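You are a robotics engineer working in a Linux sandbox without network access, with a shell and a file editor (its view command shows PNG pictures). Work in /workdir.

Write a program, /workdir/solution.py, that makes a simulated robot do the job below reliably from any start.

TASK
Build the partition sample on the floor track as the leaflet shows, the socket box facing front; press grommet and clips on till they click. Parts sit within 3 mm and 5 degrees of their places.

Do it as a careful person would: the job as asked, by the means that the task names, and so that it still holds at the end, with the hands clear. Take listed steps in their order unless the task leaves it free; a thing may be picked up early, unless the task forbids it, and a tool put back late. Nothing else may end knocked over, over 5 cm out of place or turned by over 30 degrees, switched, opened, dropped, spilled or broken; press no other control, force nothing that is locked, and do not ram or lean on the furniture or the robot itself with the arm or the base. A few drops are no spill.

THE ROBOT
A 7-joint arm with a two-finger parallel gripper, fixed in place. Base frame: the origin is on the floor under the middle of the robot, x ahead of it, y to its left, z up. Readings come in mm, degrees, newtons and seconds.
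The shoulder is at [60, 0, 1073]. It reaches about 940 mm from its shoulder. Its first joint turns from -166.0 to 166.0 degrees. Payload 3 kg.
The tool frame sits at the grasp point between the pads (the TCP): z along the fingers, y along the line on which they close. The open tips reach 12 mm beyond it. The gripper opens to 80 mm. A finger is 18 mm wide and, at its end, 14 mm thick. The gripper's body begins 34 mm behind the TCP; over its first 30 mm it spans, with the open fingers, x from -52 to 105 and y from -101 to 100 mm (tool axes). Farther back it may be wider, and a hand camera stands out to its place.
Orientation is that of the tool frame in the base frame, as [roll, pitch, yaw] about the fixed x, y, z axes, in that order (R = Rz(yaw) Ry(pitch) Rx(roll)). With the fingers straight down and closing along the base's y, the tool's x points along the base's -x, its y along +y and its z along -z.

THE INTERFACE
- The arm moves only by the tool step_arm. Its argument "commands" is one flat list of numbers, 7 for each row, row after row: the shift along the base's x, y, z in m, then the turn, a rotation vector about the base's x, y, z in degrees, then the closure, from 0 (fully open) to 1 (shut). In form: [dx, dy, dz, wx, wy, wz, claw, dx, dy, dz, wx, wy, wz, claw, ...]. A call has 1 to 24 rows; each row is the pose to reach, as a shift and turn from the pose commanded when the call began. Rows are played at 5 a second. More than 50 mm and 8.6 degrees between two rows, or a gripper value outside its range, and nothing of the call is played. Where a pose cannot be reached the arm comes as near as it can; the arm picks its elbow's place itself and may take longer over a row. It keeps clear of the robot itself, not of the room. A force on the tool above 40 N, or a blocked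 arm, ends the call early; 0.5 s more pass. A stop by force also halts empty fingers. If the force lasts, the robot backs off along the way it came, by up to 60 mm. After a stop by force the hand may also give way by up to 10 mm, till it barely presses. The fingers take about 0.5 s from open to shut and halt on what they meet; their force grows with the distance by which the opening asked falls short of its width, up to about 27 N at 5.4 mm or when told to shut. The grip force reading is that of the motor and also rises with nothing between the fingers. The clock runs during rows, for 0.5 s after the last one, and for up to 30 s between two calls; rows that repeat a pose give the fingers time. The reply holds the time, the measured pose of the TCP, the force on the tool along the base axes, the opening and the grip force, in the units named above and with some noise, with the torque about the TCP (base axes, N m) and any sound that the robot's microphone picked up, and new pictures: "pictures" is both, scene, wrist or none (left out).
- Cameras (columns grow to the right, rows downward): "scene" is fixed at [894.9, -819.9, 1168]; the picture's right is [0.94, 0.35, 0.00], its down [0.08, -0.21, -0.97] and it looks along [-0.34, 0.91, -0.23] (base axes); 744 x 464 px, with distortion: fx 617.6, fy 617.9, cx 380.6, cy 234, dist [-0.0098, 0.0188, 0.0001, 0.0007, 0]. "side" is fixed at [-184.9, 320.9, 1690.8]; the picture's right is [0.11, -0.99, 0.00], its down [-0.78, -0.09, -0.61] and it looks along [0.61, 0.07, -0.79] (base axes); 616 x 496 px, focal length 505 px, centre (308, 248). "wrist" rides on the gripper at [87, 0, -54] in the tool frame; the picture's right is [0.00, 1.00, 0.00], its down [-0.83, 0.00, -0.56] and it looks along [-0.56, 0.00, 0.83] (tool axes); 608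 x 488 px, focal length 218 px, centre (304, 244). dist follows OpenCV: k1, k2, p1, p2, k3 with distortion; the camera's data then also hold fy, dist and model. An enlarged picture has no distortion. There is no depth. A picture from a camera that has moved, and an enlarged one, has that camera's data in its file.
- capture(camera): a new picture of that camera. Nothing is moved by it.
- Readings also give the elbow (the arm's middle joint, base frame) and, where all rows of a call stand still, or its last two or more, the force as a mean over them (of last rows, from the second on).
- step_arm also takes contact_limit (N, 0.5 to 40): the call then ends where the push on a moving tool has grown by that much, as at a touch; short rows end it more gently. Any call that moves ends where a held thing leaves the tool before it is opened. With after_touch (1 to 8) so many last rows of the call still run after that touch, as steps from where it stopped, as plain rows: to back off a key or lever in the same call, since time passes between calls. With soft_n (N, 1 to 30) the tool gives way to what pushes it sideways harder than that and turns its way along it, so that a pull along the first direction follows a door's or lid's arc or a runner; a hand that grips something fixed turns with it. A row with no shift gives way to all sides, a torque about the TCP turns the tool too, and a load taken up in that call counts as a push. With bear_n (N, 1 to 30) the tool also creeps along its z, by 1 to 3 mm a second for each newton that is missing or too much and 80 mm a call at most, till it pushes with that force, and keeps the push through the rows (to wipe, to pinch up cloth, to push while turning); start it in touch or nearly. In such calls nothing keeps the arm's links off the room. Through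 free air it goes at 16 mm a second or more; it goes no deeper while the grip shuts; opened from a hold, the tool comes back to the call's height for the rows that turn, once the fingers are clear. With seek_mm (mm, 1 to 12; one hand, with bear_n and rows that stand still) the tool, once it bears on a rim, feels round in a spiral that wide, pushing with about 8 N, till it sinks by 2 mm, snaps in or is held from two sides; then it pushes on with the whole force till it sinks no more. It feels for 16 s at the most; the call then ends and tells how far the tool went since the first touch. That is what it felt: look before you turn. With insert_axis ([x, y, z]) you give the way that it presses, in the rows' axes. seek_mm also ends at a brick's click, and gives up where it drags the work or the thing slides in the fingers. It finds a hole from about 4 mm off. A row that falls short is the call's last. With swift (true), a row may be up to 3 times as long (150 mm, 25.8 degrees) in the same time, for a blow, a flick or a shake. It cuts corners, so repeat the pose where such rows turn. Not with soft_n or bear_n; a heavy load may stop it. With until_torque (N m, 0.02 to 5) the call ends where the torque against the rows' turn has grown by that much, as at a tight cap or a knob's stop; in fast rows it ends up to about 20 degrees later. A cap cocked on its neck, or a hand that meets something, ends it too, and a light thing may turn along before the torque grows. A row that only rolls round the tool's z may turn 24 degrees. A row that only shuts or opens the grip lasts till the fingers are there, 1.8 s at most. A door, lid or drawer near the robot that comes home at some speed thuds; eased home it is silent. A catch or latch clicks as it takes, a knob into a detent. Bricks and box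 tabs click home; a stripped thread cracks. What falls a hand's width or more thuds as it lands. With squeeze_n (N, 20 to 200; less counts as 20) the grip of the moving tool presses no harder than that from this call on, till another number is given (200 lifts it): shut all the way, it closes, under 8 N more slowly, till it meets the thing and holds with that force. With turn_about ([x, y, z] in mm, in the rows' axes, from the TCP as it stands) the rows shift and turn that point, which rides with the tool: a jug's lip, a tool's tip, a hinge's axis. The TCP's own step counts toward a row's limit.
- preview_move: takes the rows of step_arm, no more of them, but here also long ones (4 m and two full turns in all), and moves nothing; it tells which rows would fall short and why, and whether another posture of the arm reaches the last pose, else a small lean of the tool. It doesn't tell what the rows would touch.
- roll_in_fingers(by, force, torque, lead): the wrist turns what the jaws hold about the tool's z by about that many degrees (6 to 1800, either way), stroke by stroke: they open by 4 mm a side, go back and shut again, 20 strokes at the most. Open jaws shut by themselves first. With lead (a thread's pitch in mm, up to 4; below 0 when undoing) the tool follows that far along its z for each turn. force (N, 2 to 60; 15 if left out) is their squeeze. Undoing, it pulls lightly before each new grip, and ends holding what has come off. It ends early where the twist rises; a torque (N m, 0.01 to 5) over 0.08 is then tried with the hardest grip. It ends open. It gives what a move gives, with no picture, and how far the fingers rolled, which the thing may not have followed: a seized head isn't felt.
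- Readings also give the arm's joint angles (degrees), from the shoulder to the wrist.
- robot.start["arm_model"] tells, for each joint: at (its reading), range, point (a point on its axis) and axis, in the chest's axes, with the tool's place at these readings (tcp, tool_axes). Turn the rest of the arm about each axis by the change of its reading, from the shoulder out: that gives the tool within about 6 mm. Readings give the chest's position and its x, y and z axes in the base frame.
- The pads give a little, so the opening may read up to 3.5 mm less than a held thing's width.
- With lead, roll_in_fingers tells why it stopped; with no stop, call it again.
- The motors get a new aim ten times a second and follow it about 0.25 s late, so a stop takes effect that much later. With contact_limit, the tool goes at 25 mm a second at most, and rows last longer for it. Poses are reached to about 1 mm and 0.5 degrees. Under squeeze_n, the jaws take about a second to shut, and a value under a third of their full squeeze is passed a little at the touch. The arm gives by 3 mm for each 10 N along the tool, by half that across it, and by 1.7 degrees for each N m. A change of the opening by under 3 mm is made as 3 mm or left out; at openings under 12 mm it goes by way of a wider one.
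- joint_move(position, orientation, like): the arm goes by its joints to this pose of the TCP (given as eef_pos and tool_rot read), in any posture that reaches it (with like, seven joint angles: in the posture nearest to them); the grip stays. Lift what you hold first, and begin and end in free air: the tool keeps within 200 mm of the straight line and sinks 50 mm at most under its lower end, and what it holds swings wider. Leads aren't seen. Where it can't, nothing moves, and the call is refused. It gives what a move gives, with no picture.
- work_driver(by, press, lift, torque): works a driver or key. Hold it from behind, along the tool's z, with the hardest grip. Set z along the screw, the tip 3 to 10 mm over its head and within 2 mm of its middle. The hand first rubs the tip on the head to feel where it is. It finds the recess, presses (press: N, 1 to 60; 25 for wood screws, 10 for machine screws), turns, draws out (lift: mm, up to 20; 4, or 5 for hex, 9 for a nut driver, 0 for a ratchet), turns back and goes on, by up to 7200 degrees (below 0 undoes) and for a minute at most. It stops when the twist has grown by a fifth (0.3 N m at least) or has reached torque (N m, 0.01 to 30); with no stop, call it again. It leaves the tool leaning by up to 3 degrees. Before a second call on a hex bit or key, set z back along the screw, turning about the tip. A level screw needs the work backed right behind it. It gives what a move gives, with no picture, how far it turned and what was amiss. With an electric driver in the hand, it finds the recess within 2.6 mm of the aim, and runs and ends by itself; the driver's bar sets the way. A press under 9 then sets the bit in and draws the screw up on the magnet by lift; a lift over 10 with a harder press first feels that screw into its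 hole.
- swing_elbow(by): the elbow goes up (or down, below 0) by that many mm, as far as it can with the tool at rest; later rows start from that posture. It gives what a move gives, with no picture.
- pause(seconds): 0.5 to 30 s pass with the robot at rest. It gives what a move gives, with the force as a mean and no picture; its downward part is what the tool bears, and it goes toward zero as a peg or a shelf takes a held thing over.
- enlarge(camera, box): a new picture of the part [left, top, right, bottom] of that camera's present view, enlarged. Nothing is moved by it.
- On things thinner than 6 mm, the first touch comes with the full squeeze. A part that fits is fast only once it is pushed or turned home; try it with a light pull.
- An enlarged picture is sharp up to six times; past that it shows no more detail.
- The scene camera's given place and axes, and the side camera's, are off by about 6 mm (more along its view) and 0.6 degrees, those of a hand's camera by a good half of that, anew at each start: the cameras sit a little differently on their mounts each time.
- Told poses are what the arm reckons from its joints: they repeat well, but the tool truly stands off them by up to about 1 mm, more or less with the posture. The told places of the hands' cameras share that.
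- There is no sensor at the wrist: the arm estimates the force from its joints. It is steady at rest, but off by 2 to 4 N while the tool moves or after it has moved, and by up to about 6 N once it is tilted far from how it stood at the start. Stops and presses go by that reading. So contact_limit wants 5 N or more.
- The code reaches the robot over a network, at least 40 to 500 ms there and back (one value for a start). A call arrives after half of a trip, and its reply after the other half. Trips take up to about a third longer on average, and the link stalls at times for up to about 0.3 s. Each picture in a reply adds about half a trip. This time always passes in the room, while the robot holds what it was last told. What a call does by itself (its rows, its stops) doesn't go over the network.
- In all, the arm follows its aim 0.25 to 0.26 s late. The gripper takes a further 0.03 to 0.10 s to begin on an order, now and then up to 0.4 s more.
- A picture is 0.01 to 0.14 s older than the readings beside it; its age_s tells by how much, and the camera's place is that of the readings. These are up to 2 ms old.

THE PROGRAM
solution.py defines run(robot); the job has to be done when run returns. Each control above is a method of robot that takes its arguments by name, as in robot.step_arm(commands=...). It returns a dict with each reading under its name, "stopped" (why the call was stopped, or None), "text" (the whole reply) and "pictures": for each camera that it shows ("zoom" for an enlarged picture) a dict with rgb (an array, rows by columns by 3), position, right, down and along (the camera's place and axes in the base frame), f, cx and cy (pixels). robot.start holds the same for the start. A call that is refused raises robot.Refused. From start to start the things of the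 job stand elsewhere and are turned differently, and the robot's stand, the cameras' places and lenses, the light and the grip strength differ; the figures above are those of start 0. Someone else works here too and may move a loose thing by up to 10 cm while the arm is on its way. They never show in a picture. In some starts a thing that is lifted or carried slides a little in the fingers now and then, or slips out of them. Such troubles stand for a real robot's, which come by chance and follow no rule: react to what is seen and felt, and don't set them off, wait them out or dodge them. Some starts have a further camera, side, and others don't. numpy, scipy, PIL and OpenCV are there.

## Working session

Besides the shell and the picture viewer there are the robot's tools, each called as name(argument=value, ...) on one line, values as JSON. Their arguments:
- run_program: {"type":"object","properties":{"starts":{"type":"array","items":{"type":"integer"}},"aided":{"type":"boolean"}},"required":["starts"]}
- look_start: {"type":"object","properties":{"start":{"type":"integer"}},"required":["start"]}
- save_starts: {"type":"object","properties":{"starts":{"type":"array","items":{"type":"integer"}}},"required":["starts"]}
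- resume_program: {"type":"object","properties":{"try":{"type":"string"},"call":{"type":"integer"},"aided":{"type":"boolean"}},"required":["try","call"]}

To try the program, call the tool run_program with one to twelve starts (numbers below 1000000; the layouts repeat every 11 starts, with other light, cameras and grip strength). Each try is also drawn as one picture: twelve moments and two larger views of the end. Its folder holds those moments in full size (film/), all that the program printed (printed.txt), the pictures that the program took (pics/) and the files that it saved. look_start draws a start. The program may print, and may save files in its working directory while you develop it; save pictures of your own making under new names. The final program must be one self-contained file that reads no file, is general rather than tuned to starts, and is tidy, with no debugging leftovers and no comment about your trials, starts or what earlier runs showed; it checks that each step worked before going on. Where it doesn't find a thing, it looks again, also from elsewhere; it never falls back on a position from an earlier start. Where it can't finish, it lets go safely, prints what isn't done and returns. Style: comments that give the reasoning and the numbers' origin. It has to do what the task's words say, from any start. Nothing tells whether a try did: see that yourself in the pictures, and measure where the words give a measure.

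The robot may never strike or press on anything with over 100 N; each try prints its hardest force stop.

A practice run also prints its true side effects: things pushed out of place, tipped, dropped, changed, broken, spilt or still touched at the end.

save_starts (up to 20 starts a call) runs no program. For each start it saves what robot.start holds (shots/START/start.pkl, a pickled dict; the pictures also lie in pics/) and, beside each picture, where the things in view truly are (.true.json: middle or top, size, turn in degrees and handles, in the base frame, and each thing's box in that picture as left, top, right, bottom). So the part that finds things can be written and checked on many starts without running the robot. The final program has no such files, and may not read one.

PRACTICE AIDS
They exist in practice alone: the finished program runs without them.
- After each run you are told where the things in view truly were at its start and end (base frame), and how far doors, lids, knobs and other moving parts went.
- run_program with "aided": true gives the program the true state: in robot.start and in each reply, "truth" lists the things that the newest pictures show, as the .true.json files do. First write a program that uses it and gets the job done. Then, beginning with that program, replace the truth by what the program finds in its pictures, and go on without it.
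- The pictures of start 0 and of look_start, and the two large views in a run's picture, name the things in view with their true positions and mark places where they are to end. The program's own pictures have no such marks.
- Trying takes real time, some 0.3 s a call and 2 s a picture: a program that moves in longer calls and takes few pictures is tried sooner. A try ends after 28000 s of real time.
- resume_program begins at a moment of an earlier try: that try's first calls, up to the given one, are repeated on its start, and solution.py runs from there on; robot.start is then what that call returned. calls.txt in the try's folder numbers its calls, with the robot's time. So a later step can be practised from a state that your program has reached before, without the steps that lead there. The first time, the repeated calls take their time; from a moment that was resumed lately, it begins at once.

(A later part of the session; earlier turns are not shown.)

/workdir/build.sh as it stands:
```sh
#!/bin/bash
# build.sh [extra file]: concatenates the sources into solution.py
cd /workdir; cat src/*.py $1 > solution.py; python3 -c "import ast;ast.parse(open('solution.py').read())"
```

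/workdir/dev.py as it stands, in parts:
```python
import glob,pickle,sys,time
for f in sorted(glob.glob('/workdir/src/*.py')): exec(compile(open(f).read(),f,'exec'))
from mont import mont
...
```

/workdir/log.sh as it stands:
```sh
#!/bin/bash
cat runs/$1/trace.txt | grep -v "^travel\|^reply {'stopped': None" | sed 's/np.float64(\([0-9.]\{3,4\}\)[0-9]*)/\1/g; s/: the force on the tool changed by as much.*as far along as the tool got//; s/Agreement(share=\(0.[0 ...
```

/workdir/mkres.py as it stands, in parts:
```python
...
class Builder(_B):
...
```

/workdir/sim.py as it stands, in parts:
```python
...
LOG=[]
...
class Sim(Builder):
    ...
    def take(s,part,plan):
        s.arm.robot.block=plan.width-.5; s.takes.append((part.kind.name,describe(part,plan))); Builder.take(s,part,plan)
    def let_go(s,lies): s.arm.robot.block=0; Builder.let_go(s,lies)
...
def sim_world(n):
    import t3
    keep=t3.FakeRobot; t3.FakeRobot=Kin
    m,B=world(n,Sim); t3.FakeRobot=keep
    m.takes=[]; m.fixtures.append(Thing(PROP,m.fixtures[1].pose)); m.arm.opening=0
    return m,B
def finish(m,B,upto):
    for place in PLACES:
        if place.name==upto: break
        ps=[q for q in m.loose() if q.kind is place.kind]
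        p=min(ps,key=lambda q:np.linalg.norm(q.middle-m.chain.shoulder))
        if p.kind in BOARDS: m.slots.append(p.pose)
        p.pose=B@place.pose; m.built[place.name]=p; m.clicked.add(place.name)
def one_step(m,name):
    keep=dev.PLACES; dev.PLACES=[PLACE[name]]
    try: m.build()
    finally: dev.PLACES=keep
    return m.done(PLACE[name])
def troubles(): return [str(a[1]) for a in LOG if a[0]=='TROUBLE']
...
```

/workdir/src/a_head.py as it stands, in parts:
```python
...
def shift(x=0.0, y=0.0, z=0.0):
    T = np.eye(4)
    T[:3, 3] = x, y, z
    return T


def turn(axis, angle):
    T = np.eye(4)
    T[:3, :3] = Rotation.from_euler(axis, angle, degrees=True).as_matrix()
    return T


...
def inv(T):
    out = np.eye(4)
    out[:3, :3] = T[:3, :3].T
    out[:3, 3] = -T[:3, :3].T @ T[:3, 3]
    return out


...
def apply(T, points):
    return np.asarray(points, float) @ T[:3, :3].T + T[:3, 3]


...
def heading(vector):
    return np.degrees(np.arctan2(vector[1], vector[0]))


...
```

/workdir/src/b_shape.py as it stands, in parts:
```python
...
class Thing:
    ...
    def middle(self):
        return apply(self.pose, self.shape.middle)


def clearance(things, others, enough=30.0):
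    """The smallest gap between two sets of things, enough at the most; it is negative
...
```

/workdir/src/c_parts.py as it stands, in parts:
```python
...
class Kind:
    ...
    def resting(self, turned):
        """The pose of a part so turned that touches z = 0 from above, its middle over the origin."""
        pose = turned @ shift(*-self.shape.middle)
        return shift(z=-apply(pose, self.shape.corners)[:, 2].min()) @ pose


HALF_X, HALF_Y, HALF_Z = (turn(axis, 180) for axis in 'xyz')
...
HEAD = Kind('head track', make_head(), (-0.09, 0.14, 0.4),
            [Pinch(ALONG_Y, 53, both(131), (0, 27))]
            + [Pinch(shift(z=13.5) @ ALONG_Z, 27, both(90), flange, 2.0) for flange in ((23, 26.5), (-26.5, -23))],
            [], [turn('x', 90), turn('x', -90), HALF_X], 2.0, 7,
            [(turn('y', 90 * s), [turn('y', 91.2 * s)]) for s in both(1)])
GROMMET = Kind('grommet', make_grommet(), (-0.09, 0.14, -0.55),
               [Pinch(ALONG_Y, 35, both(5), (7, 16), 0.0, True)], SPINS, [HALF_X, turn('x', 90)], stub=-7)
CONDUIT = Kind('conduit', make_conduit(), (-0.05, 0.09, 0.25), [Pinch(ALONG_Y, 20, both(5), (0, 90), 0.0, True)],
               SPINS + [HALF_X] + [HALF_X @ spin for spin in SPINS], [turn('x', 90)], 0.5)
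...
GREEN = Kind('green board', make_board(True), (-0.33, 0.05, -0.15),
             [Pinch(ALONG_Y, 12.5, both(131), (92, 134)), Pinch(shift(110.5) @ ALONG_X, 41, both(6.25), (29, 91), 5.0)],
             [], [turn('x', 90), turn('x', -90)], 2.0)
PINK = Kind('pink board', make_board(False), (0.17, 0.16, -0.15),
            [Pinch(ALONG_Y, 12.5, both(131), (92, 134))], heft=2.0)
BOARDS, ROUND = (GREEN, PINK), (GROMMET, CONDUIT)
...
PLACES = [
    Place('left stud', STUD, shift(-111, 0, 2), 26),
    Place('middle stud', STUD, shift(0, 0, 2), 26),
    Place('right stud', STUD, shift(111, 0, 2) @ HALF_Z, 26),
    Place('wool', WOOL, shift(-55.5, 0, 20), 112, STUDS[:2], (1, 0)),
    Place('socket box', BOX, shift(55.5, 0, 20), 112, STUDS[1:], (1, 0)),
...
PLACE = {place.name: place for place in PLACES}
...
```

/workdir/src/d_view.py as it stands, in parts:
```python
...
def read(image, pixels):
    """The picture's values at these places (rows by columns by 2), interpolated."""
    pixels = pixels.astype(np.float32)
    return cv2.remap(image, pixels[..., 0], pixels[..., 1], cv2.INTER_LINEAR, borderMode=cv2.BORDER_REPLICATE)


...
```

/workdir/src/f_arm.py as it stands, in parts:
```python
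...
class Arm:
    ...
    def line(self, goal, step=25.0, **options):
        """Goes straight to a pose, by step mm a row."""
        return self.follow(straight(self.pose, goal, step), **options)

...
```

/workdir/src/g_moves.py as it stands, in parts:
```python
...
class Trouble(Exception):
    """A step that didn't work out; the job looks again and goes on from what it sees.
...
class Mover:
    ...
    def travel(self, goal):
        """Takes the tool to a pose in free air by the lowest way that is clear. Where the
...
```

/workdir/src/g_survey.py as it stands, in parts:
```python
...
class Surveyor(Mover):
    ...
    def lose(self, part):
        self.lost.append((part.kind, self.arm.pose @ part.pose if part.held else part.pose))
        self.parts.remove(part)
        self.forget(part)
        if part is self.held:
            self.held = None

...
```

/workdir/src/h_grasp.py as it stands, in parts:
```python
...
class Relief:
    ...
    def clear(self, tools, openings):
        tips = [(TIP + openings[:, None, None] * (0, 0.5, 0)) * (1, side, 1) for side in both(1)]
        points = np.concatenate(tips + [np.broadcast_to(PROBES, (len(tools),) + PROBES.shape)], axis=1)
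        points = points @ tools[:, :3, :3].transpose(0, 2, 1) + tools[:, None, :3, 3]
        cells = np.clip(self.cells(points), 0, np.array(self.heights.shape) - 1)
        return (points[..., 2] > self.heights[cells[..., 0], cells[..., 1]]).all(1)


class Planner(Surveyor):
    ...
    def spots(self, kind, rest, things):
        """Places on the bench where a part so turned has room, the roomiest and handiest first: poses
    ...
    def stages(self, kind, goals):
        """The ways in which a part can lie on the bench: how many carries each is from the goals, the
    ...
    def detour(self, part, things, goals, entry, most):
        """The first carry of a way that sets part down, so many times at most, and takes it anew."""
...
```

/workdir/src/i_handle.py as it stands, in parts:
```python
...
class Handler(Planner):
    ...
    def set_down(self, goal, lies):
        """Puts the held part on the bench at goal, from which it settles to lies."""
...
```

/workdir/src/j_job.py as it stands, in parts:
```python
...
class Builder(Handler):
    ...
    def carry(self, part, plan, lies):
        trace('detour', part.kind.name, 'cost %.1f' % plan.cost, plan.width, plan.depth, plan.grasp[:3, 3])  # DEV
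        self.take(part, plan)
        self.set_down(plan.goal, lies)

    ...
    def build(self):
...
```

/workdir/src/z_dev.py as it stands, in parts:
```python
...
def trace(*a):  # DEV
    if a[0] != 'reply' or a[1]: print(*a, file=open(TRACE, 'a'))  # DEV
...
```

```bash
cd /workdir && python3 -u t35.py 13 23; python3 mkres.py 23; python3 mkres.py 13
```

```text
13 head track OK  [ -95. -202.   -1.] up [-0.    0.26 -0.96] 2 takes ['12.6', '14.1'] 16s []
23 head track OK  [-163. -159.   -2.] up [ 0.    0.3  -0.95] 2 takes ['16.2', '14.5'] 15s []
try 016_start8 call 284
try 016_start5 call 286
```

resume_program(try="016_start5", call=286, aided=true)

```text
start 5: the program ran to its end; ended at 721 s after 93 calls; force stops 0; side effects: none; picture: runs/045_start5/film.png
truly, at the start (base frame, mm): steel stud middle [37.0, 671.0, 805.0], turned -46.0 degrees; steel stud middle [161.0, 581.0, 805.0], turned 130.0 degrees; steel stud middle [406.0, 714.0, 805.0], turned 47.0 degrees; wool slab middle [632.0, 119.0, 793.0], turned -66.0 degrees; blue socket box middle [800.0, 156.0, 782.0], turned 179.0 degrees; head track middle [307.0, 353.0, 757.0], turned 126.0 degrees; white conduit middle [668.0, 173.0, 793.0], turned -135.0 degrees; green plasterboard middle [257.0, 646.0, 815.0], turned -45.0 degrees; pink plasterboard middle [302.0, 691.0, 815.0], turned -45.0 degrees; black grommet middle [605.0, 221.0, 748.0], turned 1.0 degrees; orange clip middle [446.0, 163.0, 751.0], turned -138.0 degrees; orange clip middle [729.0, 35.0, 751.0], turned 140.0 degrees
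truly, at the end (base frame, mm): steel stud middle [403.0, 489.0, 825.0], turned -45.0 degrees; steel stud middle [481.0, 411.0, 825.0], turned -45.0 degrees; steel stud middle [559.0, 332.0, 825.0], turned 135.0 degrees; wool slab middle [443.0, 450.0, 831.0], turned -45.0 degrees; blue socket box middle [519.0, 370.0, 820.0], turned -45.0 degrees; head track middle [482.0, 410.0, 882.0], turned -45.0 degrees; white conduit middle [668.0, 173.0, 793.0], turned -135.0 degrees; green plasterboard middle [257.0, 646.0, 815.0], turned -45.0 degrees; pink plasterboard middle [302.0, 691.0, 815.0], turned -45.0 degrees; black grommet middle [605.0, 221.0, 748.0], turned 1.0 degrees; orange clip middle [446.0, 163.0, 751.0], turned -138.0 degrees; orange clip middle [729.0, 35.0, 751.0], turned 140.0 degrees; leaflet middle [733.0, 549.0, 873.0], turned -32.0 degrees
```

```bash
cd /workdir && R=$(ls runs | tail -1); echo $R; ./log.sh $R 130 | grep "DROPPED\|TROUBLE\|examine\|offset\|^plan\|^detour\|SLID\|stopped\|^set\|^lies\|^down" | head -50
```

```text
045_start5
examine head track 0.87 [ -95.39 -202.09 -1.37] up [-0. 0.26 -0.96] low -0.7 [5, 6]
detour head track cost 12.6 53 22.0 [ 7.15 -0. 3.28]
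set down [-0.29 -0.01 -0.18 0.07 -0.11 0.23] None [-0.5 -3.7 0.1]
lies [-0.02 0.08 -3.48 0.52 0. 0.01]
plan head track cost 14.1 53 22.0 [49.37 -0. 22.99]
down head track aim [0.31 0.51] height 1.1 None [-2.2 -1.1 4.7] [-0.14 -0.14 -0.19] 53.2 0
offset head track [1.75 0.71 0.42] 0.17789823224189694
```

```bash
cd /workdir && ./build.sh && (time timeout 570 python3 -u t35.py) 2>&1 | cut -c1-170
```

```text
0 grommet OK  [ 210. -116.  -10.] up [0. 0. 1.] 1 takes ['5.7'] 3s []
1 conduit OK  [220.  95.  -8.] up [ 1.  0. -0.] 2 takes ['16.0', '1.7'] 4s []
2 green board OK  [ -82. -215.  -12.] up [ 0. -1. -0.] 2 takes ['41.1', '3.1'] 11s []
3 pink board FAIL  [ -7. 140.   2.] up [-0.03 -0.99  0.15] 1 takes ['14.9'] 5s ['there was no way to take the pink board', 'there was no way to take the pink board']
4 left clip OK  [-412.  -52.   -7.] up [-1. -0.  0.] 2 takes ['14.8', '2.7'] 8s []
6 pink board OK  [-13.  35.  87.] up [-0.    0.04  1.  ] 1 takes ['3.2'] 2s []
8 right stud FAIL  [-127.  221.   -0.] up [ 1. -0.  0.] 0 takes [] 11s ['there was no way to take the stud', 'there was no way to take the stud']
9 wool OK  [ -6. 190.  18.] up [-1.  0. -0.] 2 takes ['1.4', '10.7'] 25s []
10 socket box OK  [239. 208.  25.] up [ 0. -0.  1.] 1 takes ['4.4'] 5s []
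11 head track OK  [  -6. -116.   -1.] up [0.   0.02 1.  ] 1 takes ['13.3'] 5s []
12 conduit OK  [260. -23.  27.] up [ 0. -0.  1.] 1 takes ['1.6'] 2s []
13 head track OK  [ -95. -202.   -1.] up [-0.    0.26 -0.96] 2 takes ['12.6', '14.1'] 15s []
14 conduit OK  [278. -27.  53.] up [ 0. -0.  1.] 1 takes ['1.6'] 2s []
15 green board OK  [-263.  -76.   12.] up [ 0.05  0.97 -0.24] 4 takes ['29.6', '28.8', '41.1', '2.4'] 24s ['there is no way to a pose']
16 pink board OK  [-73.  43.  66.] up [ 0.   -0.28  0.96] 1 takes ['8.7'] 5s []
17 left clip OK  [-380. -158.    2.] up [-0.97  0.22 -0.  ] 2 takes ['16.4', '2.6'] 11s []
18 right stud OK  [-82. 140.  -0.] up [ 1. -0.  0.] 3 takes ['13.0', '12.7', '1.6'] 174s ['there was no way to take the stud']
19 socket box OK  [ 98. 108.  31.] up [-0.02 -0.46  0.89] 1 takes ['5.6'] 4s []
20 head track OK  [  10. -142.   -1.] up [-0.  0.  1.] 1 takes ['5.0'] 2s []
21 grommet OK  [298.  37. -10.] up [ 0. -0.  1.] 1 takes ['5.6'] 5s []
22 conduit OK  [186. -64.  -8.] up [ 1.  0. -0.] 2 takes ['19.5', '1.8'] 8s []
23 head track OK  [-163. -159.   -2.] up [ 0.    0.3  -0.95] 2 takes ['16.2', '14.5'] 15s []
24 grommet OK  [  5. 187. -10.] up [ 0. -0.  1.] 1 takes ['5.8'] 3s []
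25 conduit OK  [109.   5. 128.] up [0.77 0.   0.64] 1 takes ['4.7'] 2s []
26 green board OK  [-266.  -67.   19.] up [ 0.04  1.   -0.09] 3 takes ['28.5', '46.4', '2.4'] 25s []
27 pink board FAIL  [-296.  145.    5.] up [ 0.   -0.97  0.25] 0 takes [] 1s ['there was no way to take the pink board', 'there was no way to take the pink board']
28 left clip OK  [-262.  -99.   25.] up [-0.1  -0.19  0.98] 1 takes ['2.8'] 5s []
30 pink board OK  [-180.   57.   75.] up [-0.06  0.    1.  ] 1 takes ['3.2'] 2s []
31 grommet OK  [ 56.   4. 139.] up [ 0.37 -0.    0.93] 1 takes ['6.9'] 6s []
32 conduit OK  [199.  -9.  27.] up [0. 0. 1.] 1 takes ['1.6'] 2s []
33 green board OK  [-318.   -0.   79.] up [ 0. -0.  1.] 1 takes ['3.1'] 1s []
34 pink board OK  [-16.  35.  87.] up [-0.    0.05  1.  ] 1 takes ['3.4'] 3s []
35 left clip OK  [269. 121.  -3.] up [-0. -0. -1.] 3 takes ['12.3', '14.8', '2.9'] 24s []

real	7m9.773s
user	7m46.438s
sys	0m2.076s
```

```bash
cd /workdir && cat > x_flip.py <<'E'

_work = Builder.work
ONCE = [1]
def work(self, place):
    if ONCE:
        ONCE.pop()
        part = next(p for p in self.parts if p.kind is GROMMET)
        for _ in range(3):
            things = self.things([part])
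            goals = np.array([p @ GROMMET.resting(HALF_X) for p in self.spots(GROMMET, HALF_X, things)])
            plan = self.plan(part, things, goals)
            if plan:
                self.carry(part, plan, plan.goal); break
            d = self.detour(part, things, goals, 10, 2)
            self.carry(part, d.plan, d.lies)
        self.lose(part)
        raise Trouble('flipped')
    _work(self, place)
Builder.work = work
PLACES[:] = PLACES[6:7]
E
python3 mkres.py 037_start85:s6 x_flip.py
```

```text
try 037_start85 call 279
```

resume_program(try="037_start85", call=279, aided=true)

```text
start 85: the program crashed; ended at 460 s after 1 calls; force stops 0; side effects: none; picture: runs/046_start85/film.png
truly, at the start (base frame, mm): steel stud middle [61.0, 555.0, 805.0], turned 177.0 degrees; steel stud middle [104.0, 661.0, 805.0], turned -25.0 degrees; steel stud middle [296.0, 797.0, 805.0], turned -134.0 degrees; wool slab middle [676.0, 240.0, 793.0], turned 118.0 degrees; blue socket box middle [668.0, 411.0, 782.0], turned 139.0 degrees; head track middle [211.0, 455.0, 757.0], turned 161.0 degrees; white conduit middle [527.0, 315.0, 793.0], turned -135.0 degrees; green plasterboard middle [115.0, 787.0, 815.0], turned -45.0 degrees; pink plasterboard middle [160.0, 832.0, 815.0], turned -45.0 degrees; black grommet middle [430.0, 653.0, 748.0], turned -130.0 degrees; orange clip middle [525.0, 425.0, 751.0], turned -26.0 degrees; orange clip middle [575.0, 231.0, 751.0], turned 53.0 degrees
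truly, at the end (base frame, mm): steel stud middle [340.0, 552.0, 825.0], turned -45.0 degrees; steel stud middle [262.0, 630.0, 825.0], turned -45.0 degrees; steel stud middle [418.0, 473.0, 825.0], turned 135.0 degrees; wool slab middle [301.0, 590.0, 831.0], turned 135.0 degrees; blue socket box middle [379.0, 512.0, 820.0], turned -45.0 degrees; head track middle [339.0, 552.0, 882.0], turned -45.0 degrees; white conduit middle [527.0, 315.0, 793.0], turned -135.0 degrees; green plasterboard middle [115.0, 787.0, 815.0], turned -45.0 degrees; pink plasterboard middle [160.0, 832.0, 815.0], turned -45.0 degrees; black grommet middle [430.0, 653.0, 748.0], turned -130.0 degrees; orange clip middle [525.0, 425.0, 751.0], turned -26.0 degrees; orange clip middle [575.0, 231.0, 751.0], turned 53.0 degrees; leaflet middle [608.0, 734.0, 873.0], turned -38.0 degrees
Traceback (most recent call last):
  File "solution.py", line 2489, in run
    builder.build()
    ~~~~~~~~~~~~~^^
  File "solution.py", line 2464, in build
    self.work(place)
    ~~~~~~~~~^^^^^^^
  File "solution.py", line 2561, in work
    self.carry(part, d.plan, d.lies)
                     ^^^^^^
AttributeError: 'NoneType' object has no attribute 'plan'
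```

```bash
cd /workdir && R=$(ls runs | tail -1); echo $R; ./log.sh $R 150 | grep "DROPPED\|TROUBLE\|examine\|offset\|^plan\|^detour\|SLID\|stopped\|^set\|^lies\|^down\|^grip" | head -50
```

```text
046_start85cat: runs/046_start85/trace.txt: No such file or directory
```

```bash
cd /workdir && ./build.sh && cat > t52.py <<'E'
from sim import *
for n in map(int,sys.argv[1:]):
    m,B=sim_world(n); finish(m,B,'grommet'); p=[q for q in m.parts if q.kind is GROMMET][0]
    print([(c,r[2,:3].round(1)) for c,r,_ in m.stages(GROMMET,m.goals(PLACE['grommet']))][:14])
    for name,rest in (('flipped',HALF_X),('side',turn('x',90))):
        p.pose=shift(*p.middle[:2],m.bench)@GROMMET.resting(rest) if name=='flipped' else shift(*at,m.bench)@GROMMET.resting(rest)
        if name=='flipped': at=p.middle[:2].copy()
        m.built.pop('grommet',None); m.clicked.discard('grommet'); m.takes=[]
        LOG.clear(); t=time.time(); dev.PATIENCE=2
        ok=one_step(m,'grommet'); print(n,name,ok,m.takes,'%.0fs'%(time.time()-t),troubles()[:1],flush=True)
E
timeout 550 python3 t52.py 8 0 2>&1 | cut -c1-400
```

```text
[(1, array([-1., -0.,  0.])), (1, array([1., 0., 0.])), (1, array([0., 0., 1.])), (2, array([ 0.,  0., -1.]))]
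8 flipped True [('grommet', 'cost 5.7 w 35 d 7 at [-0.   0.   1.1] tilt 10/2 camz 0.17 r 751'), ('grommet', 'cost 16.2 w 35 d 5 at [-3.1  0.  -2. ] tilt 30/48 camz -0.50 r 673'), ('grommet', 'cost 15.3 w 35 d 10 at [-1.1  0.  22.3] tilt 50/40 camz 0.77 r 665')] 17s []
8 side True [('grommet', 'cost 3.5 w 35 d 12 at [ 0.   5.6 10.5] tilt 10/2 camz 0.17 r 748'), ('grommet', 'cost 17.4 w 35 d 10 at [ 0.   4.8 21.1] tilt 30/60 camz -0.50 r 683')] 9s []
[(1, array([-1., -0.,  0.])), (1, array([1., 0., 0.])), (1, array([0., 0., 1.])), (2, array([ 0.,  0., -1.]))]
0 flipped True [('grommet', 'cost 17.1 w 35 d 5 at [ 0.   3.1 -2. ] tilt 30/48 camz -0.50 r 452'), ('grommet', 'cost 15.4 w 35 d 10 at [ 0.   1.1 22.3] tilt 50/40 camz 0.77 r 542')] 16s []
0 side True [('grommet', 'cost 16.2 w 35 d 7 at [ 0.   5.8 21.6] tilt 50/40 camz 0.77 r 448')] 7s []
```

```bash
cd /workdir && cat > x_flip.py <<'E'

_work = Builder.work
ONCE = [1]
def flip(self):
    part = next(p for p in self.parts if p.kind is GROMMET)
    for k, (rest, lift) in enumerate(((turn('y', 90), 0), (HALF_X, 7))):
        things = self.things([part])
        rests = [r for r in GROMMET.lies if abs(r[2, 2]) < .1] if k == 0 else [rest]
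        goals = np.array([shift(z=lift) @ p @ GROMMET.resting(r) for r in rests for p in self.spots(GROMMET, r, things)])
        plan = self.plan(part, things, goals)
        trace('flip', k, plan and plan.cost)
        self.take(part, plan)
        if k == 0: self.set_down(plan.goal, plan.goal)
        else:
            self.travel(shift(z=30) @ plan.goal @ plan.grasp); self.arm.line(plan.goal @ plan.grasp, 5); self.let_go(shift(z=-lift) @ plan.goal)
    return part
def work(self, place):
    if ONCE:
        ONCE.pop()
        self.lose(flip(self))
        raise Trouble('flipped')
    _work(self, place)
Builder.work = work
PLACES[:] = PLACES[6:7]
E
cat > t53.py <<'E'
from sim import *
src=open('x_flip.py').read(); exec(src[src.index('def flip'):src.index('def work')])
m,B=sim_world(8); finish(m,B,'grommet'); flip(m); print(m.takes)
E
timeout 300 python3 t53.py 2>&1 | tail -5 | cut -c1-300; python3 mkres.py 037_start85:s6 x_flip.py
```

```text
  File "<string>", line 9, in flip
  File "/workdir/sim.py", line 39, in take
    s.arm.robot.block=plan.width-.5; s.takes.append((part.kind.name,describe(part,plan))); Builder.take(s,part,plan)
                      ^^^^^^^^^^
AttributeError: 'NoneType' object has no attribute 'width'
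try 037_start85 call 279
```

```bash
cd /workdir && cat > t53.py <<'E'
from sim import *
src=open('x_flip.py').read()
for lift in (12,20):
    exec(src[src.index('def flip'):src.index('def work')].replace('(HALF_X, 7)','(HALF_X, %d)'%lift))
    m,B=sim_world(8); finish(m,B,'grommet')
    try: flip(m); print(lift,m.takes); break
    except AttributeError: print(lift,'none',m.takes)
E
timeout 400 python3 t53.py 2>&1 | tail -5 | cut -c1-300
```

```text
12 none []
20 none []
```

```bash
cd /workdir && python3 - <<'E'
s=open('x_flip.py').read()
s=s.replace("    for k, (rest, lift)","""    things = self.things([part]); goals = np.array([p @ GROMMET.resting(np.eye(4)) for p in self.spots(GROMMET, np.eye(4), things)[:12]])
    plan = self.plan(part, things, goals); self.carry(part, plan, plan.goal)
    for k, (rest, lift)""")
open('x_flip.py','w').write(s)
s=open('t53.py').read().replace('(12,20)','(7,14)'); open('t53.py','w').write(s)
E
timeout 400 python3 t53.py 2>&1 | tail -5 | cut -c1-300;  python3 mkres.py 037_start85:s6 x_flip.py
```

```text
7 none [('grommet', 'cost 3.8 w 35 d 10 at [-1.2  0.7 19.1] tilt 10/10 camz 0.17 r 752'), ('grommet', 'cost 19.0 w 35 d 7 at [ 0.  10.9 18.2] tilt 30/60 camz -0.50 r 677')]
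14 none [('grommet', 'cost 3.8 w 35 d 10 at [-1.2  0.7 19.1] tilt 10/10 camz 0.17 r 752'), ('grommet', 'cost 19.0 w 35 d 7 at [ 0.  10.9 18.2] tilt 30/60 camz -0.50 r 677')]
try 037_start85 call 279
```

```bash
cd /workdir && sed -i "s/((turn('y', 90), 0), (HALF_X, 7))/((turn('y', 90), 0),)/" x_flip.py && python3 mkres.py 037_start85:s6 x_flip.py
```

```text
try 037_start85 call 279
```

resume_program(try="037_start85", call=279, aided=true)

```text
start 85: the program ran to its end; ended at 694 s after 145 calls; force stops 0; side effects: none; picture: runs/047_start85/film.png
truly, at the start (base frame, mm): steel stud middle [61.0, 555.0, 805.0], turned 177.0 degrees; steel stud middle [104.0, 661.0, 805.0], turned -25.0 degrees; steel stud middle [296.0, 797.0, 805.0], turned -134.0 degrees; wool slab middle [676.0, 240.0, 793.0], turned 118.0 degrees; blue socket box middle [668.0, 411.0, 782.0], turned 139.0 degrees; head track middle [211.0, 455.0, 757.0], turned 161.0 degrees; white conduit middle [527.0, 315.0, 793.0], turned -135.0 degrees; green plasterboard middle [115.0, 787.0, 815.0], turned -45.0 degrees; pink plasterboard middle [160.0, 832.0, 815.0], turned -45.0 degrees; black grommet middle [430.0, 653.0, 748.0], turned -130.0 degrees; orange clip middle [525.0, 425.0, 751.0], turned -26.0 degrees; orange clip middle [575.0, 231.0, 751.0], turned 53.0 degrees
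truly, at the end (base frame, mm): steel stud middle [340.0, 552.0, 825.0], turned -45.0 degrees; steel stud middle [262.0, 630.0, 825.0], turned -45.0 degrees; steel stud middle [418.0, 473.0, 825.0], turned 135.0 degrees; wool slab middle [301.0, 590.0, 831.0], turned 135.0 degrees; blue socket box middle [379.0, 512.0, 820.0], turned -45.0 degrees; head track middle [339.0, 552.0, 882.0], turned -45.0 degrees; white conduit middle [527.0, 315.0, 793.0], turned -135.0 degrees; green plasterboard middle [115.0, 787.0, 815.0], turned -45.0 degrees; pink plasterboard middle [160.0, 832.0, 815.0], turned -45.0 degrees; black grommet middle [378.0, 513.0, 893.0], turned -74.0 degrees; orange clip middle [525.0, 425.0, 751.0], turned -26.0 degrees; orange clip middle [575.0, 231.0, 751.0], turned 53.0 degrees; leaflet middle [608.0, 734.0, 873.0], turned -38.0 degrees
grommet: flipped
```

```bash
cd /workdir && R=$(ls runs | tail -1); echo $R; ./log.sh $R 150 | grep "DROPPED\|TROUBLE\|examine\|offset\|^plan\|^detour\|SLID\|stopped\|^set\|^lies\|^down\|^grip" | head -40
```

```text
047_start85
detour grommet cost 3.9 35 9.5 [ 1.16 -0.67 19.12]
grip grommet 35 34.4 20.2 [-1.5 -1.1 1.4] off [ 0.33 0.59 0.23 0.22 0.06 -0.08]
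set down [ 0.62 -0.15 1. -0.34 -0.28 0.03] None [-1.3 -0.9 6. ]
lies [ 0.73 -0.28 0.43 -0. 0. 5.96]
grip grommet 35 33.7 18.8 [ 0.6 -0.4 0.9] off [ 0.26 -0.48 -0.43 -0.23 -0.06 -0.07]
set down [ 0.26 -0.11 -0.63 0.17 0.12 -0.26] None [-2.5 -3.7 3.8]
lies [-4.7 0.07 -0.56 0. 1.76 -0. ]
TROUBLE flipped None
examine grommet 0.92 [ -69.66 -200.2 -1.06] up [1. 0. 0.] low -0.5 [17, 18]
plan grommet cost 16.2 35 9.5 [ 1.08 -0. 22.34]
grip grommet 35 34.0 19.5 [-3.9 -3.1 4. ] off [ 0.46 -0.54 -0.02 0.31 -0.16 0.25]
down grommet aim [-1.07 1.54] height 1.0 None [0.4 0.3 3.3] [-0.02 -0.02 0.05] 34.0 0
offset grommet [-0.66 -0.18 0.75] 0.034821506957133104
```

```bash
cd /workdir && ./build.sh; cat scen.py | cut -c1-220; head -5 t3.py | cut -c1-400; python3 - <<'E'
from sim import *
for n in range(11):
    m,B=sim_world(n); H=inv(B)
    print(n,'base',B[:2,3].round(),'yaw %.0f'%heading(B[:3,0]),'shoulder',m.chain.shoulder.round(),'in sample',apply(H,m.chain.shoulder)[:2].round(),'leaf',apply(H,m.fixtures[1].pose[:3,3])[:2].round(), ' '.join('%s(%d,%d)'%(p.kind.name[:2],*apply(H,p.middle)[:2]) for p in m.parts if p.kind not in BOARDS+(CONDUIT,)))
E
```

```text
"""Random troubles in the kinematic stand-in: python3 scen.py moved|dropped seed count [kinds]"""
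from sim import *
mode,seed,count=sys.argv[1],int(sys.argv[2]),int(sys.argv[3])
def scenario(mode,seed,kinds=()):
    rng=np.random.default_rng(seed)
    n=seed%11; m,B=sim_world(n)
    opts=[p for p in PLACES if p.kind not in BOARDS and (mode=='dropped' or p.kind is not CONDUIT) and (not kinds or p.kind.name.split()[0] in kinds)]
    place=opts[rng.integers(len(opts))]; finish(m,B,place.name)
    ps=[p for p in m.loose() if p.kind is place.kind]
    for p in ps[1:]: m.fixtures.append(Thing(p.shape,p.pose)); m.parts.remove(p)
    p=ps[0]; old=p.pose
    for k in range(200):
        if mode=='moved':
            d=rng.uniform(30,100); a=rng.uniform(0,7); p.pose=shift(d*np.cos(a),d*np.sin(a))@old
            p.pose=moved(p.pose,level_axes(p),turn('z',rng.uniform(-45,45)))
        else:
            xy=old[:2,3]+rng.uniform()*((B@place.pose)[:2,3]-old[:2,3])+rng.normal(0,40,2)
            p.pose=shift(*xy,m.bench)@p.kind.resting(turn('z',rng.uniform(0,360))@p.kind.lies[rng.integers(len(p.kind.lies))] if rng.uniform()<.5 else turn('z',rng.uniform(0,360))@p.kind.rests[rng.integers(len(p.kind.res
        if clearance([p],m.things([p]),5)>2 and np.hypot(*(p.middle-m.chain.shoulder)[:2])>250: break
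    return m,B,place,p
if __name__=='__main__':
  for s in range(seed,seed+count):
    m,B,place,p=scenario(mode,s,sys.argv[4:]); LOG.clear(); t=time.time(); where=apply(inv(B),p.middle).round(); up=p.pose[2,:3].round(1); r=np.hypot(*(p.middle-m.chain.shoulder)[:2]); gap=clearance([p],m.things([p]),99)
    dev.PATIENCE=4
    ok=one_step(m,place.name)
    if not ok or troubles() or time.time()-t>40: print(s,'L%d'%(s%11),place.name,'OK' if ok else 'FAIL',where[:2],'up',up,'r %.0f gap %.0f'%(r,gap),len(m.takes),'takes %.0fs'%(time.time()-t),troubles(),flush=True)
  print('done',seed,count)
from dev import *
LEAF={0:(679,575,-41),1:(225,876,0),2:(792,-535,-148),3:(665,716,-44),4:(768,723,-44),7:(814,65,-86),8:(608,734,-38),9:(571,683,-61),10:(639,713,-34),5:(733,549,-32),6:(670,638,-42)}
def describe(part,plan):
    a=part.pose@plan.grasp; b=plan.goal@plan.grasp
    return 'cost %.1f w %.0f d %.0f at %s tilt %.0f/%.0f camz %.2f r %.0f'%(plan.cost,plan.width,plan.depth,plan.grasp[:3,3].round(1),np.degrees(np.arccos(-a[2,2]*.999999)),np.degrees(np.arccos(-b[2,2]*.999999)),a[2,0],np.hypot(a[0,3]-60,a[1,3]))
0 base [410. 411.] yaw -45 shoulder [  60.    0. 1073.] in sample [  43. -538.] leaf [ 74. 306.] st(-192,202) st(-297,147) st(-294,-131) wo(355,174) bo(459,-49) he(-95,-134) gr(210,-117) cl(155,-197) cl(140,99)
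1 base [250. 530.] yaw 0 shoulder [  60.    0. 1073.] in sample [-190. -530.] leaf [-25. 346.] st(-72,188) st(-293,-195) st(-415,-170) wo(246,-132) bo(386,111) he(-76,-143) gr(234,-27) cl(181,152) cl(116,-151)
2 base [ 552. -339.] yaw -135 shoulder [  60.    0. 1073.] in sample [ 108. -588.] leaf [-32. 309.] st(-86,117) st(-283,-131) st(-360,186) wo(237,74) bo(271,176) he(-44,-162) gr(314,82) cl(328,-147) cl(410,-8)
3 base [410. 481.] yaw -45 shoulder [  60.    0. 1073.] in sample [  92. -587.] leaf [ 14. 347.] st(-419,-177) st(-348,-42) st(-322,157) wo(210,169) bo(300,200) he(0,-199) gr(68,-109) cl(198,22) cl(176,-94)
4 base [481. 552.] yaw -45 shoulder [  60.    0. 1073.] in sample [  92. -688.] leaf [ 82. 324.] st(67,100) st(-343,-170) st(-239,-101) wo(-52,158) bo(389,14) he(-54,-139) gr(267,-167) cl(178,-146) cl(220,-233)
5 base [481. 411.] yaw -45 shoulder [  60.   -0. 1073.] in sample [  -7. -588.] leaf [ 80. 276.] st(-498,-129) st(-346,-105) st(-267,161) wo(312,-99) bo(405,45) he(-82,-163) gr(221,-46) cl(150,-199) cl(440,-90)
6 base [410. 481.] yaw -45 shoulder [  60.    0. 1073.] in sample [  92. -587.] leaf [ 72. 295.] st(-32,97) st(-255,129) st(-310,-95) wo(217,61) bo(319,87) he(-24,-148) gr(261,-163) cl(177,-175) cl(445,48)
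7 base [480. 100.] yaw -90 shoulder [  60.   -0. 1073.] in sample [ 100. -420.] leaf [ 35. 334.] st(-240,268) st(-223,-44) st(-320,-196) wo(-40,147) bo(268,99) he(11,-160) gr(399,8) cl(345,-194) cl(167,154)
8 base [339. 552.] yaw -45 shoulder [  60.    0. 1073.] in sample [ 193. -587.] leaf [ 61. 319.] st(-199,-194) st(-243,-88) st(-204,143) wo(458,17) bo(331,133) he(-22,-158) gr(-7,135) cl(220,41) cl(393,-59)
9 base [339. 481.] yaw -45 shoulder [  60.    0. 1073.] in sample [ 142. -537.] leaf [ 21. 307.] st(-319,170) st(-139,95) st(-90,-111) wo(457,97) bo(318,88) he(116,-158) gr(-15,119) cl(234,-37) cl(347,-114)
10 base [339. 552.] yaw -45 shoulder [  60.    0. 1073.] in sample [ 192. -587.] leaf [ 98. 326.] st(-209,-155) st(-68,-97) st(-345,-66) wo(248,106) bo(349,84) he(-12,-177) gr(-7,124) cl(210,-147) cl(427,-68)
```

```bash
cd /workdir && cat > lay.py <<'E'
"""Random whole layouts in the kinematic stand-in: python3 lay.py seed count"""
from sim import *
BOXES={'stud':(-500,70,-200,270),'wool':(-50,460,-130,175),'box':(270,460,-50,200),'head track':(-95,116,-200,-134),'grommet':(-15,400,-170,135),'clip':(115,445,-235,155)}
def layout(seed):
    rng=np.random.default_rng(seed); m,B=sim_world(seed%11)
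    sh=np.r_[rng.uniform(-190,200),rng.uniform(-690,-420),0]; yaw=rng.choice([0,-45,-90,-135,-45,-90])
    N=shift(60,0,B[2,3])@turn('z',yaw)@shift(*-sh)
    for t in m.fixtures+m.parts: t.pose=N@inv(B)@t.pose
    m.home=N; todo=[p for p in m.parts if p.kind.name in BOXES]; placed=[t for t in m.things() if t not in todo]
    for p in sorted(todo,key=lambda p:-p.shape.radius):
        a,b,c,d=BOXES[p.kind.name]; L=inv(N)@p.pose; z=apply(L,p.shape.middle)[2]; L[:3,3]-=apply(L,p.shape.middle)
        for k in range(3000):
            ang=rng.uniform(-25,25)+rng.choice([0,180])-heading(L[:3,0]) if p.kind is HEAD else rng.uniform(0,360)
            p.pose=N@shift(rng.uniform(a,b),rng.uniform(c,d),z)@turn('z',ang)@L
            if 300<np.hypot(*(p.middle-m.chain.shoulder)[:2])<885 and clearance([p],placed,40)>GAP: break
        placed.append(p)
    feet=np.vstack([apply(inv(N)@t.pose,t.shape.corners)[:,:2] for t in m.things() if t.shape not in (GREEN.shape,PINK.shape)]); m.trodden=feet.min(0),feet.max(0)
    return m,N,sh
GAP=12
if __name__=='__main__':
    if len(sys.argv)==1:
        for n in range(11):
            m,B=sim_world(n); print(n,sorted(round(clearance([p],m.things([p]),60)) for p in m.parts if p.kind.name in BOXES),[round(np.hypot(*(p.middle-m.chain.shoulder)[:2])) for p in m.parts if p.kind in BOARDS],max(round(np.hypot(*(p.middle-m.chain.shoulder)[:2])) for p in m.parts if p.kind.name in BOXES))
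        sys.exit()
    for s in range(int(sys.argv[1]),int(sys.argv[1])+int(sys.argv[2])):
        m,N,sh=layout(s); rb=[round(np.hypot(*(p.middle-m.chain.shoulder)[:2])) for p in m.parts if p.kind in BOARDS]
        if max(rb)>RB: print(s,'skip'); continue
        LOG.clear(); t=time.time(); dev.PATIENCE=4; m.build()
        print(s,'OK' if all(map(m.done,PLACES)) else 'FAIL',sh[:2].round(),rb,len(m.takes),'takes %.0fs'%(time.time()-t),troubles()[:4],flush=True)
E
sed -i 's/^GAP=12/GAP=12; RB=900/' lay.py; python3 lay.py
```

```text
0 [15, 25, 27, 29, 29, 30, 39, 42, 60] [658, 712] 778
1 [17, 17, 20, 24, 38, 50, 50, 60, 60] [555, 617] 862
2 [19, 19, 19, 29, 34, 35, 47, 60, 60] [736, 789] 904
3 [1, 3, 22, 23, 24, 24, 27, 30, 60] [727, 781] 852
4 [6, 12, 20, 23, 28, 31, 31, 31, 56] [811, 866] 858
5 [2, 32, 40, 47, 47, 52, 57, 60, 60] [675, 732] 793
6 [0, 1, 8, 22, 22, 23, 29, 41, 46] [727, 781] 797
7 [6, 21, 29, 34, 34, 39, 54, 60, 60] [603, 650] 768
8 [6, 17, 17, 18, 30, 30, 42, 48, 60] [789, 838] 831
9 [1, 5, 22, 23, 32, 38, 40, 49, 60] [718, 769] 845
10 [3, 22, 22, 23, 24, 28, 35, 37, 40] [789, 838] 749
```

```bash
cd /workdir && sed -i 's/^GAP=12/GAP=5/' lay.py && (OMP_NUM_THREADS=1 OPENBLAS_NUM_THREADS=1 python3 -u lay.py 100 16 > v/lay_a.txt 2>&1 & OMP_NUM_THREADS=1 OPENBLAS_NUM_THREADS=1 python3 -u lay.py 200 16 > v/lay_b.txt 2>&1; wait); cut -c1-220 v/lay_a.txt v/lay_b.txt
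```

```text
Still running in the background as job /tmp/bash_jobs.1000/642c0a5c52ee (pid 12998).
```

```bash
cd /workdir && cat > final.py <<'E'
"""final.py [out]: the sources without the DEV lines; reports long lines and unused names."""
import glob,re,ast,sys,collections
text=''.join(open(f).read() for f in sorted(glob.glob('/workdir/src/*.py')) if 'z_dev' not in f)
out=[]
for l in text.split('\n'):
    if l.endswith('# DEV'): continue
    out.append(l.rstrip())
text=re.sub(r'\n{4,}','\n\n\n','\n'.join(out)).rstrip()+'\n'
open(sys.argv[1] if len(sys.argv)>1 else '/workdir/v/final.py','w').write(text)
tree=ast.parse(text)
words=collections.Counter(re.findall(r'[A-Za-z_]\w*',re.sub(r'#.*|"""(?:.|\n)*?"""','',text)))
names={n.name for n in ast.walk(tree) if isinstance(n,(ast.FunctionDef,ast.ClassDef))}|{n.id for n in ast.walk(tree) if isinstance(n,ast.Name) and isinstance(n.ctx,ast.Store)}|{n.attr for n in ast.walk(tree) if isinstance(n,ast.Attribute) and isinstance(n.ctx,ast.Store)}|{n.arg for n in ast.walk(tree) if isinstance(n,ast.arg)}
print('unused:',sorted(n for n in names if words[n]<2))
for f in ast.walk(tree):
    if isinstance(f,ast.FunctionDef):
        st={n.id for n in ast.walk(f) if isinstance(n,ast.Name) and isinstance(n.ctx,ast.Store)}|{a.arg for a in f.args.args}; ld={n.id for n in ast.walk(f) if isinstance(n,ast.Name) and isinstance(n.ctx,ast.Load)}
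        if st-ld-{'_','self'}: print('unused in',f.name,st-ld-{'_','self'})
print(len(text.split('\n')),'lines;',sum(len(l)>120 for l in text.split('\n')),'over 120; leftovers:',re.findall(r'DEV|trace\(|snapshot|pickle|truth',text))
E
python3 final.py
```

```text
unused: ['run', 'squeeze', 'torque']
2467 lines; 32 over 120; leftovers: []
```

```bash
cd /workdir && awk 'length>120 && !/# DEV$/ {print FILENAME":"FNR": "$0}' src/[a-j]*.py | sed 's/^src.//'
```

```text
b_shape.py:52:         self.inner = np.vstack([share * solid + (1 - share) * solid.mean(0) for solid in solids for share in (0.4, 0.8)])
c_parts.py:93:         solids = [block(x, ys, z) for x, z in (((-131, 21), zs), ((21, 90), (0, 29)), ((21, 90), (91, 134)), ((90, 131), zs))]
e_find.py:149:     shares = [agreement(option, views, others, 0.7).share - 0.002 * apart(part.pose, option.pose)[0] for option in options]
e_find.py:161:     seen = (agreement(Thing(part.shape, part.pose @ shift(*way * axis)), views, others, 1.0) for way in range(-100, 101, 2))
e_tumble.py:27:         colour = resemblance(hues(cv2.GaussianBlur(view.image, (0, 0), 1.5), view.mount), kind.colour).astype(np.float32)
e_tumble.py:30:         alike = [t for t in things if isinstance(t, Part) and t.kind.colour and resemblance(np.array(t.kind.colour), kind.colour) > 0.3]
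e_tumble.py:54:         return tuple(np.clip(pixels[..., 1 - k] + 1, 0, size + 1).astype(int) for k, size in enumerate(self.colour.shape))
e_tumble.py:80:         moves[:, :3, :3] = Rotation.from_rotvec(random.normal(0, angle, (len(poses), 3)) * size, degrees=True).as_matrix()
e_tumble.py:87:         return np.concatenate([sum(g.score(some) for g in glimpses) for some in np.array_split(poses, 1 + len(poses) // 2000)])
e_tumble.py:126:         if all(np.linalg.norm(apply(way - other, kind.shape.corners), axis=1).max() > 12 for way in ways for other in found):
e_tumble.py:144:                 moves.append(shift(*corner) @ twist(np.r_[0, 0, 0, way * axis / max(40, max(size * (1 - axis)))]) @ shift(*-corner))
e_tumble.py:159:     merits = (share - DOUBTFUL) * count / np.sqrt(count.max() + 1) + [2 * lies_on(option, others, bench) for option in options]
e_tumble.py:174:         if part.pose[2, :3] @ rest[2, :3] > 0.99 and np.linalg.norm(tilt) * part.shape.radius < 2 and lowest([part]) < bench + 2:
f_arm.py:49:             step[:, :3, :3] += np.sin(angle)[:, None, None] * cross + (1 - np.cos(angle))[:, None, None] * (cross @ cross)
g_moves.py:52:             least = min(clearance(moving, things + [STAND], least), max(lowest(moving) - self.bench - self.tallest + 15, 8))
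g_moves.py:75:         turns = [pose, between(pose, upright, 0.5), upright] + [place @ turn('z', a) @ inv(place) @ pose for a in both(25)]
g_survey.py:56:         for swing, reach in [(0, np.clip(np.hypot(*aim[:2]), 400, 700))] + [(a, 520) for a in (25, -25, 60, -60, 100, -100)]:
g_survey.py:184:         tiles = [apply(self.floor(), (along, 0, 0)) + across * self.far_side() for along in (0, -400, 400) for across in (-110, 190)]
h_grasp.py:162:             family = np.r_[grasps.pose[i, :3, :3].ravel() * 20, grasps.pose[i, :3, 3] / 25].round().astype(int).tobytes()
h_grasp.py:185:             return (inner > low).all() and (inner < high).all() and clearance([Thing(kind.shape, floor @ pose)], things, 12) >= 12
h_grasp.py:193:         worth = np.minimum(room, 190) - 0.3 * np.abs(np.linalg.norm((points - self.chain.shoulder)[:, :2], axis=1) - 540)
h_grasp.py:213:                        if (useful & (self.awkwardness(kind, grasps, self.floor() @ kind.resting(stage[0])) < np.inf)).any()]
h_grasp.py:240:             after = self.plan(there, things, goals, entry) if carries == 1 else self.detour(there, things, goals, entry, carries - 1)
i_handle.py:42:         tools = np.array([self.home @ shift(x, 0, 20 + 12) @ pointing_down(yaw) for x in both(55.5) for yaw in range(0, 360, 30)])
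i_handle.py:86:         if not arm.follow([shift(*tool(back)[:3, 3] - up[0][0][:3, 3]) @ pose for pose in up[0][::-1]], contact_limit=8):
i_handle.py:188:         grasp = Grasps(*(np.array([field]) for field in (inv(part.pose), hold.width, hold.depth, part.shape.middle, 1, 0)))
i_handle.py:190:         return self.best_tool(goals @ inv(part.pose), costs, hold.width + LET_GO, hold.depth, entry + 30, self.things(), -1)[1]
i_handle.py:199:         goals = homes + [place @ kind.resting(rest) for rest in kind.lies for place in self.spots(kind, rest, self.things())]
i_handle.py:248:         if not reached.all() or self.arm_room(joints, things) < 10 or any(clearance(self.moving(pose), things, 3) < 3 for pose in poses):
i_handle.py:259:         side = np.sign(place.pose[1, 3] or apply(inv(self.home), self.chain.shoulder)[1]) * (120 if place.kind is HEAD else 60)
i_handle.py:328:         tools = np.array([shift(*top) @ shift(z=12) @ pointing_down(heading(self.home[:3, 0]) + yaw) for yaw in (0, 180)])
j_job.py:69:             if place.kind is part.kind and place.name not in self.built and way < 3 + place.loose * place.clicks and angle < 16:
```

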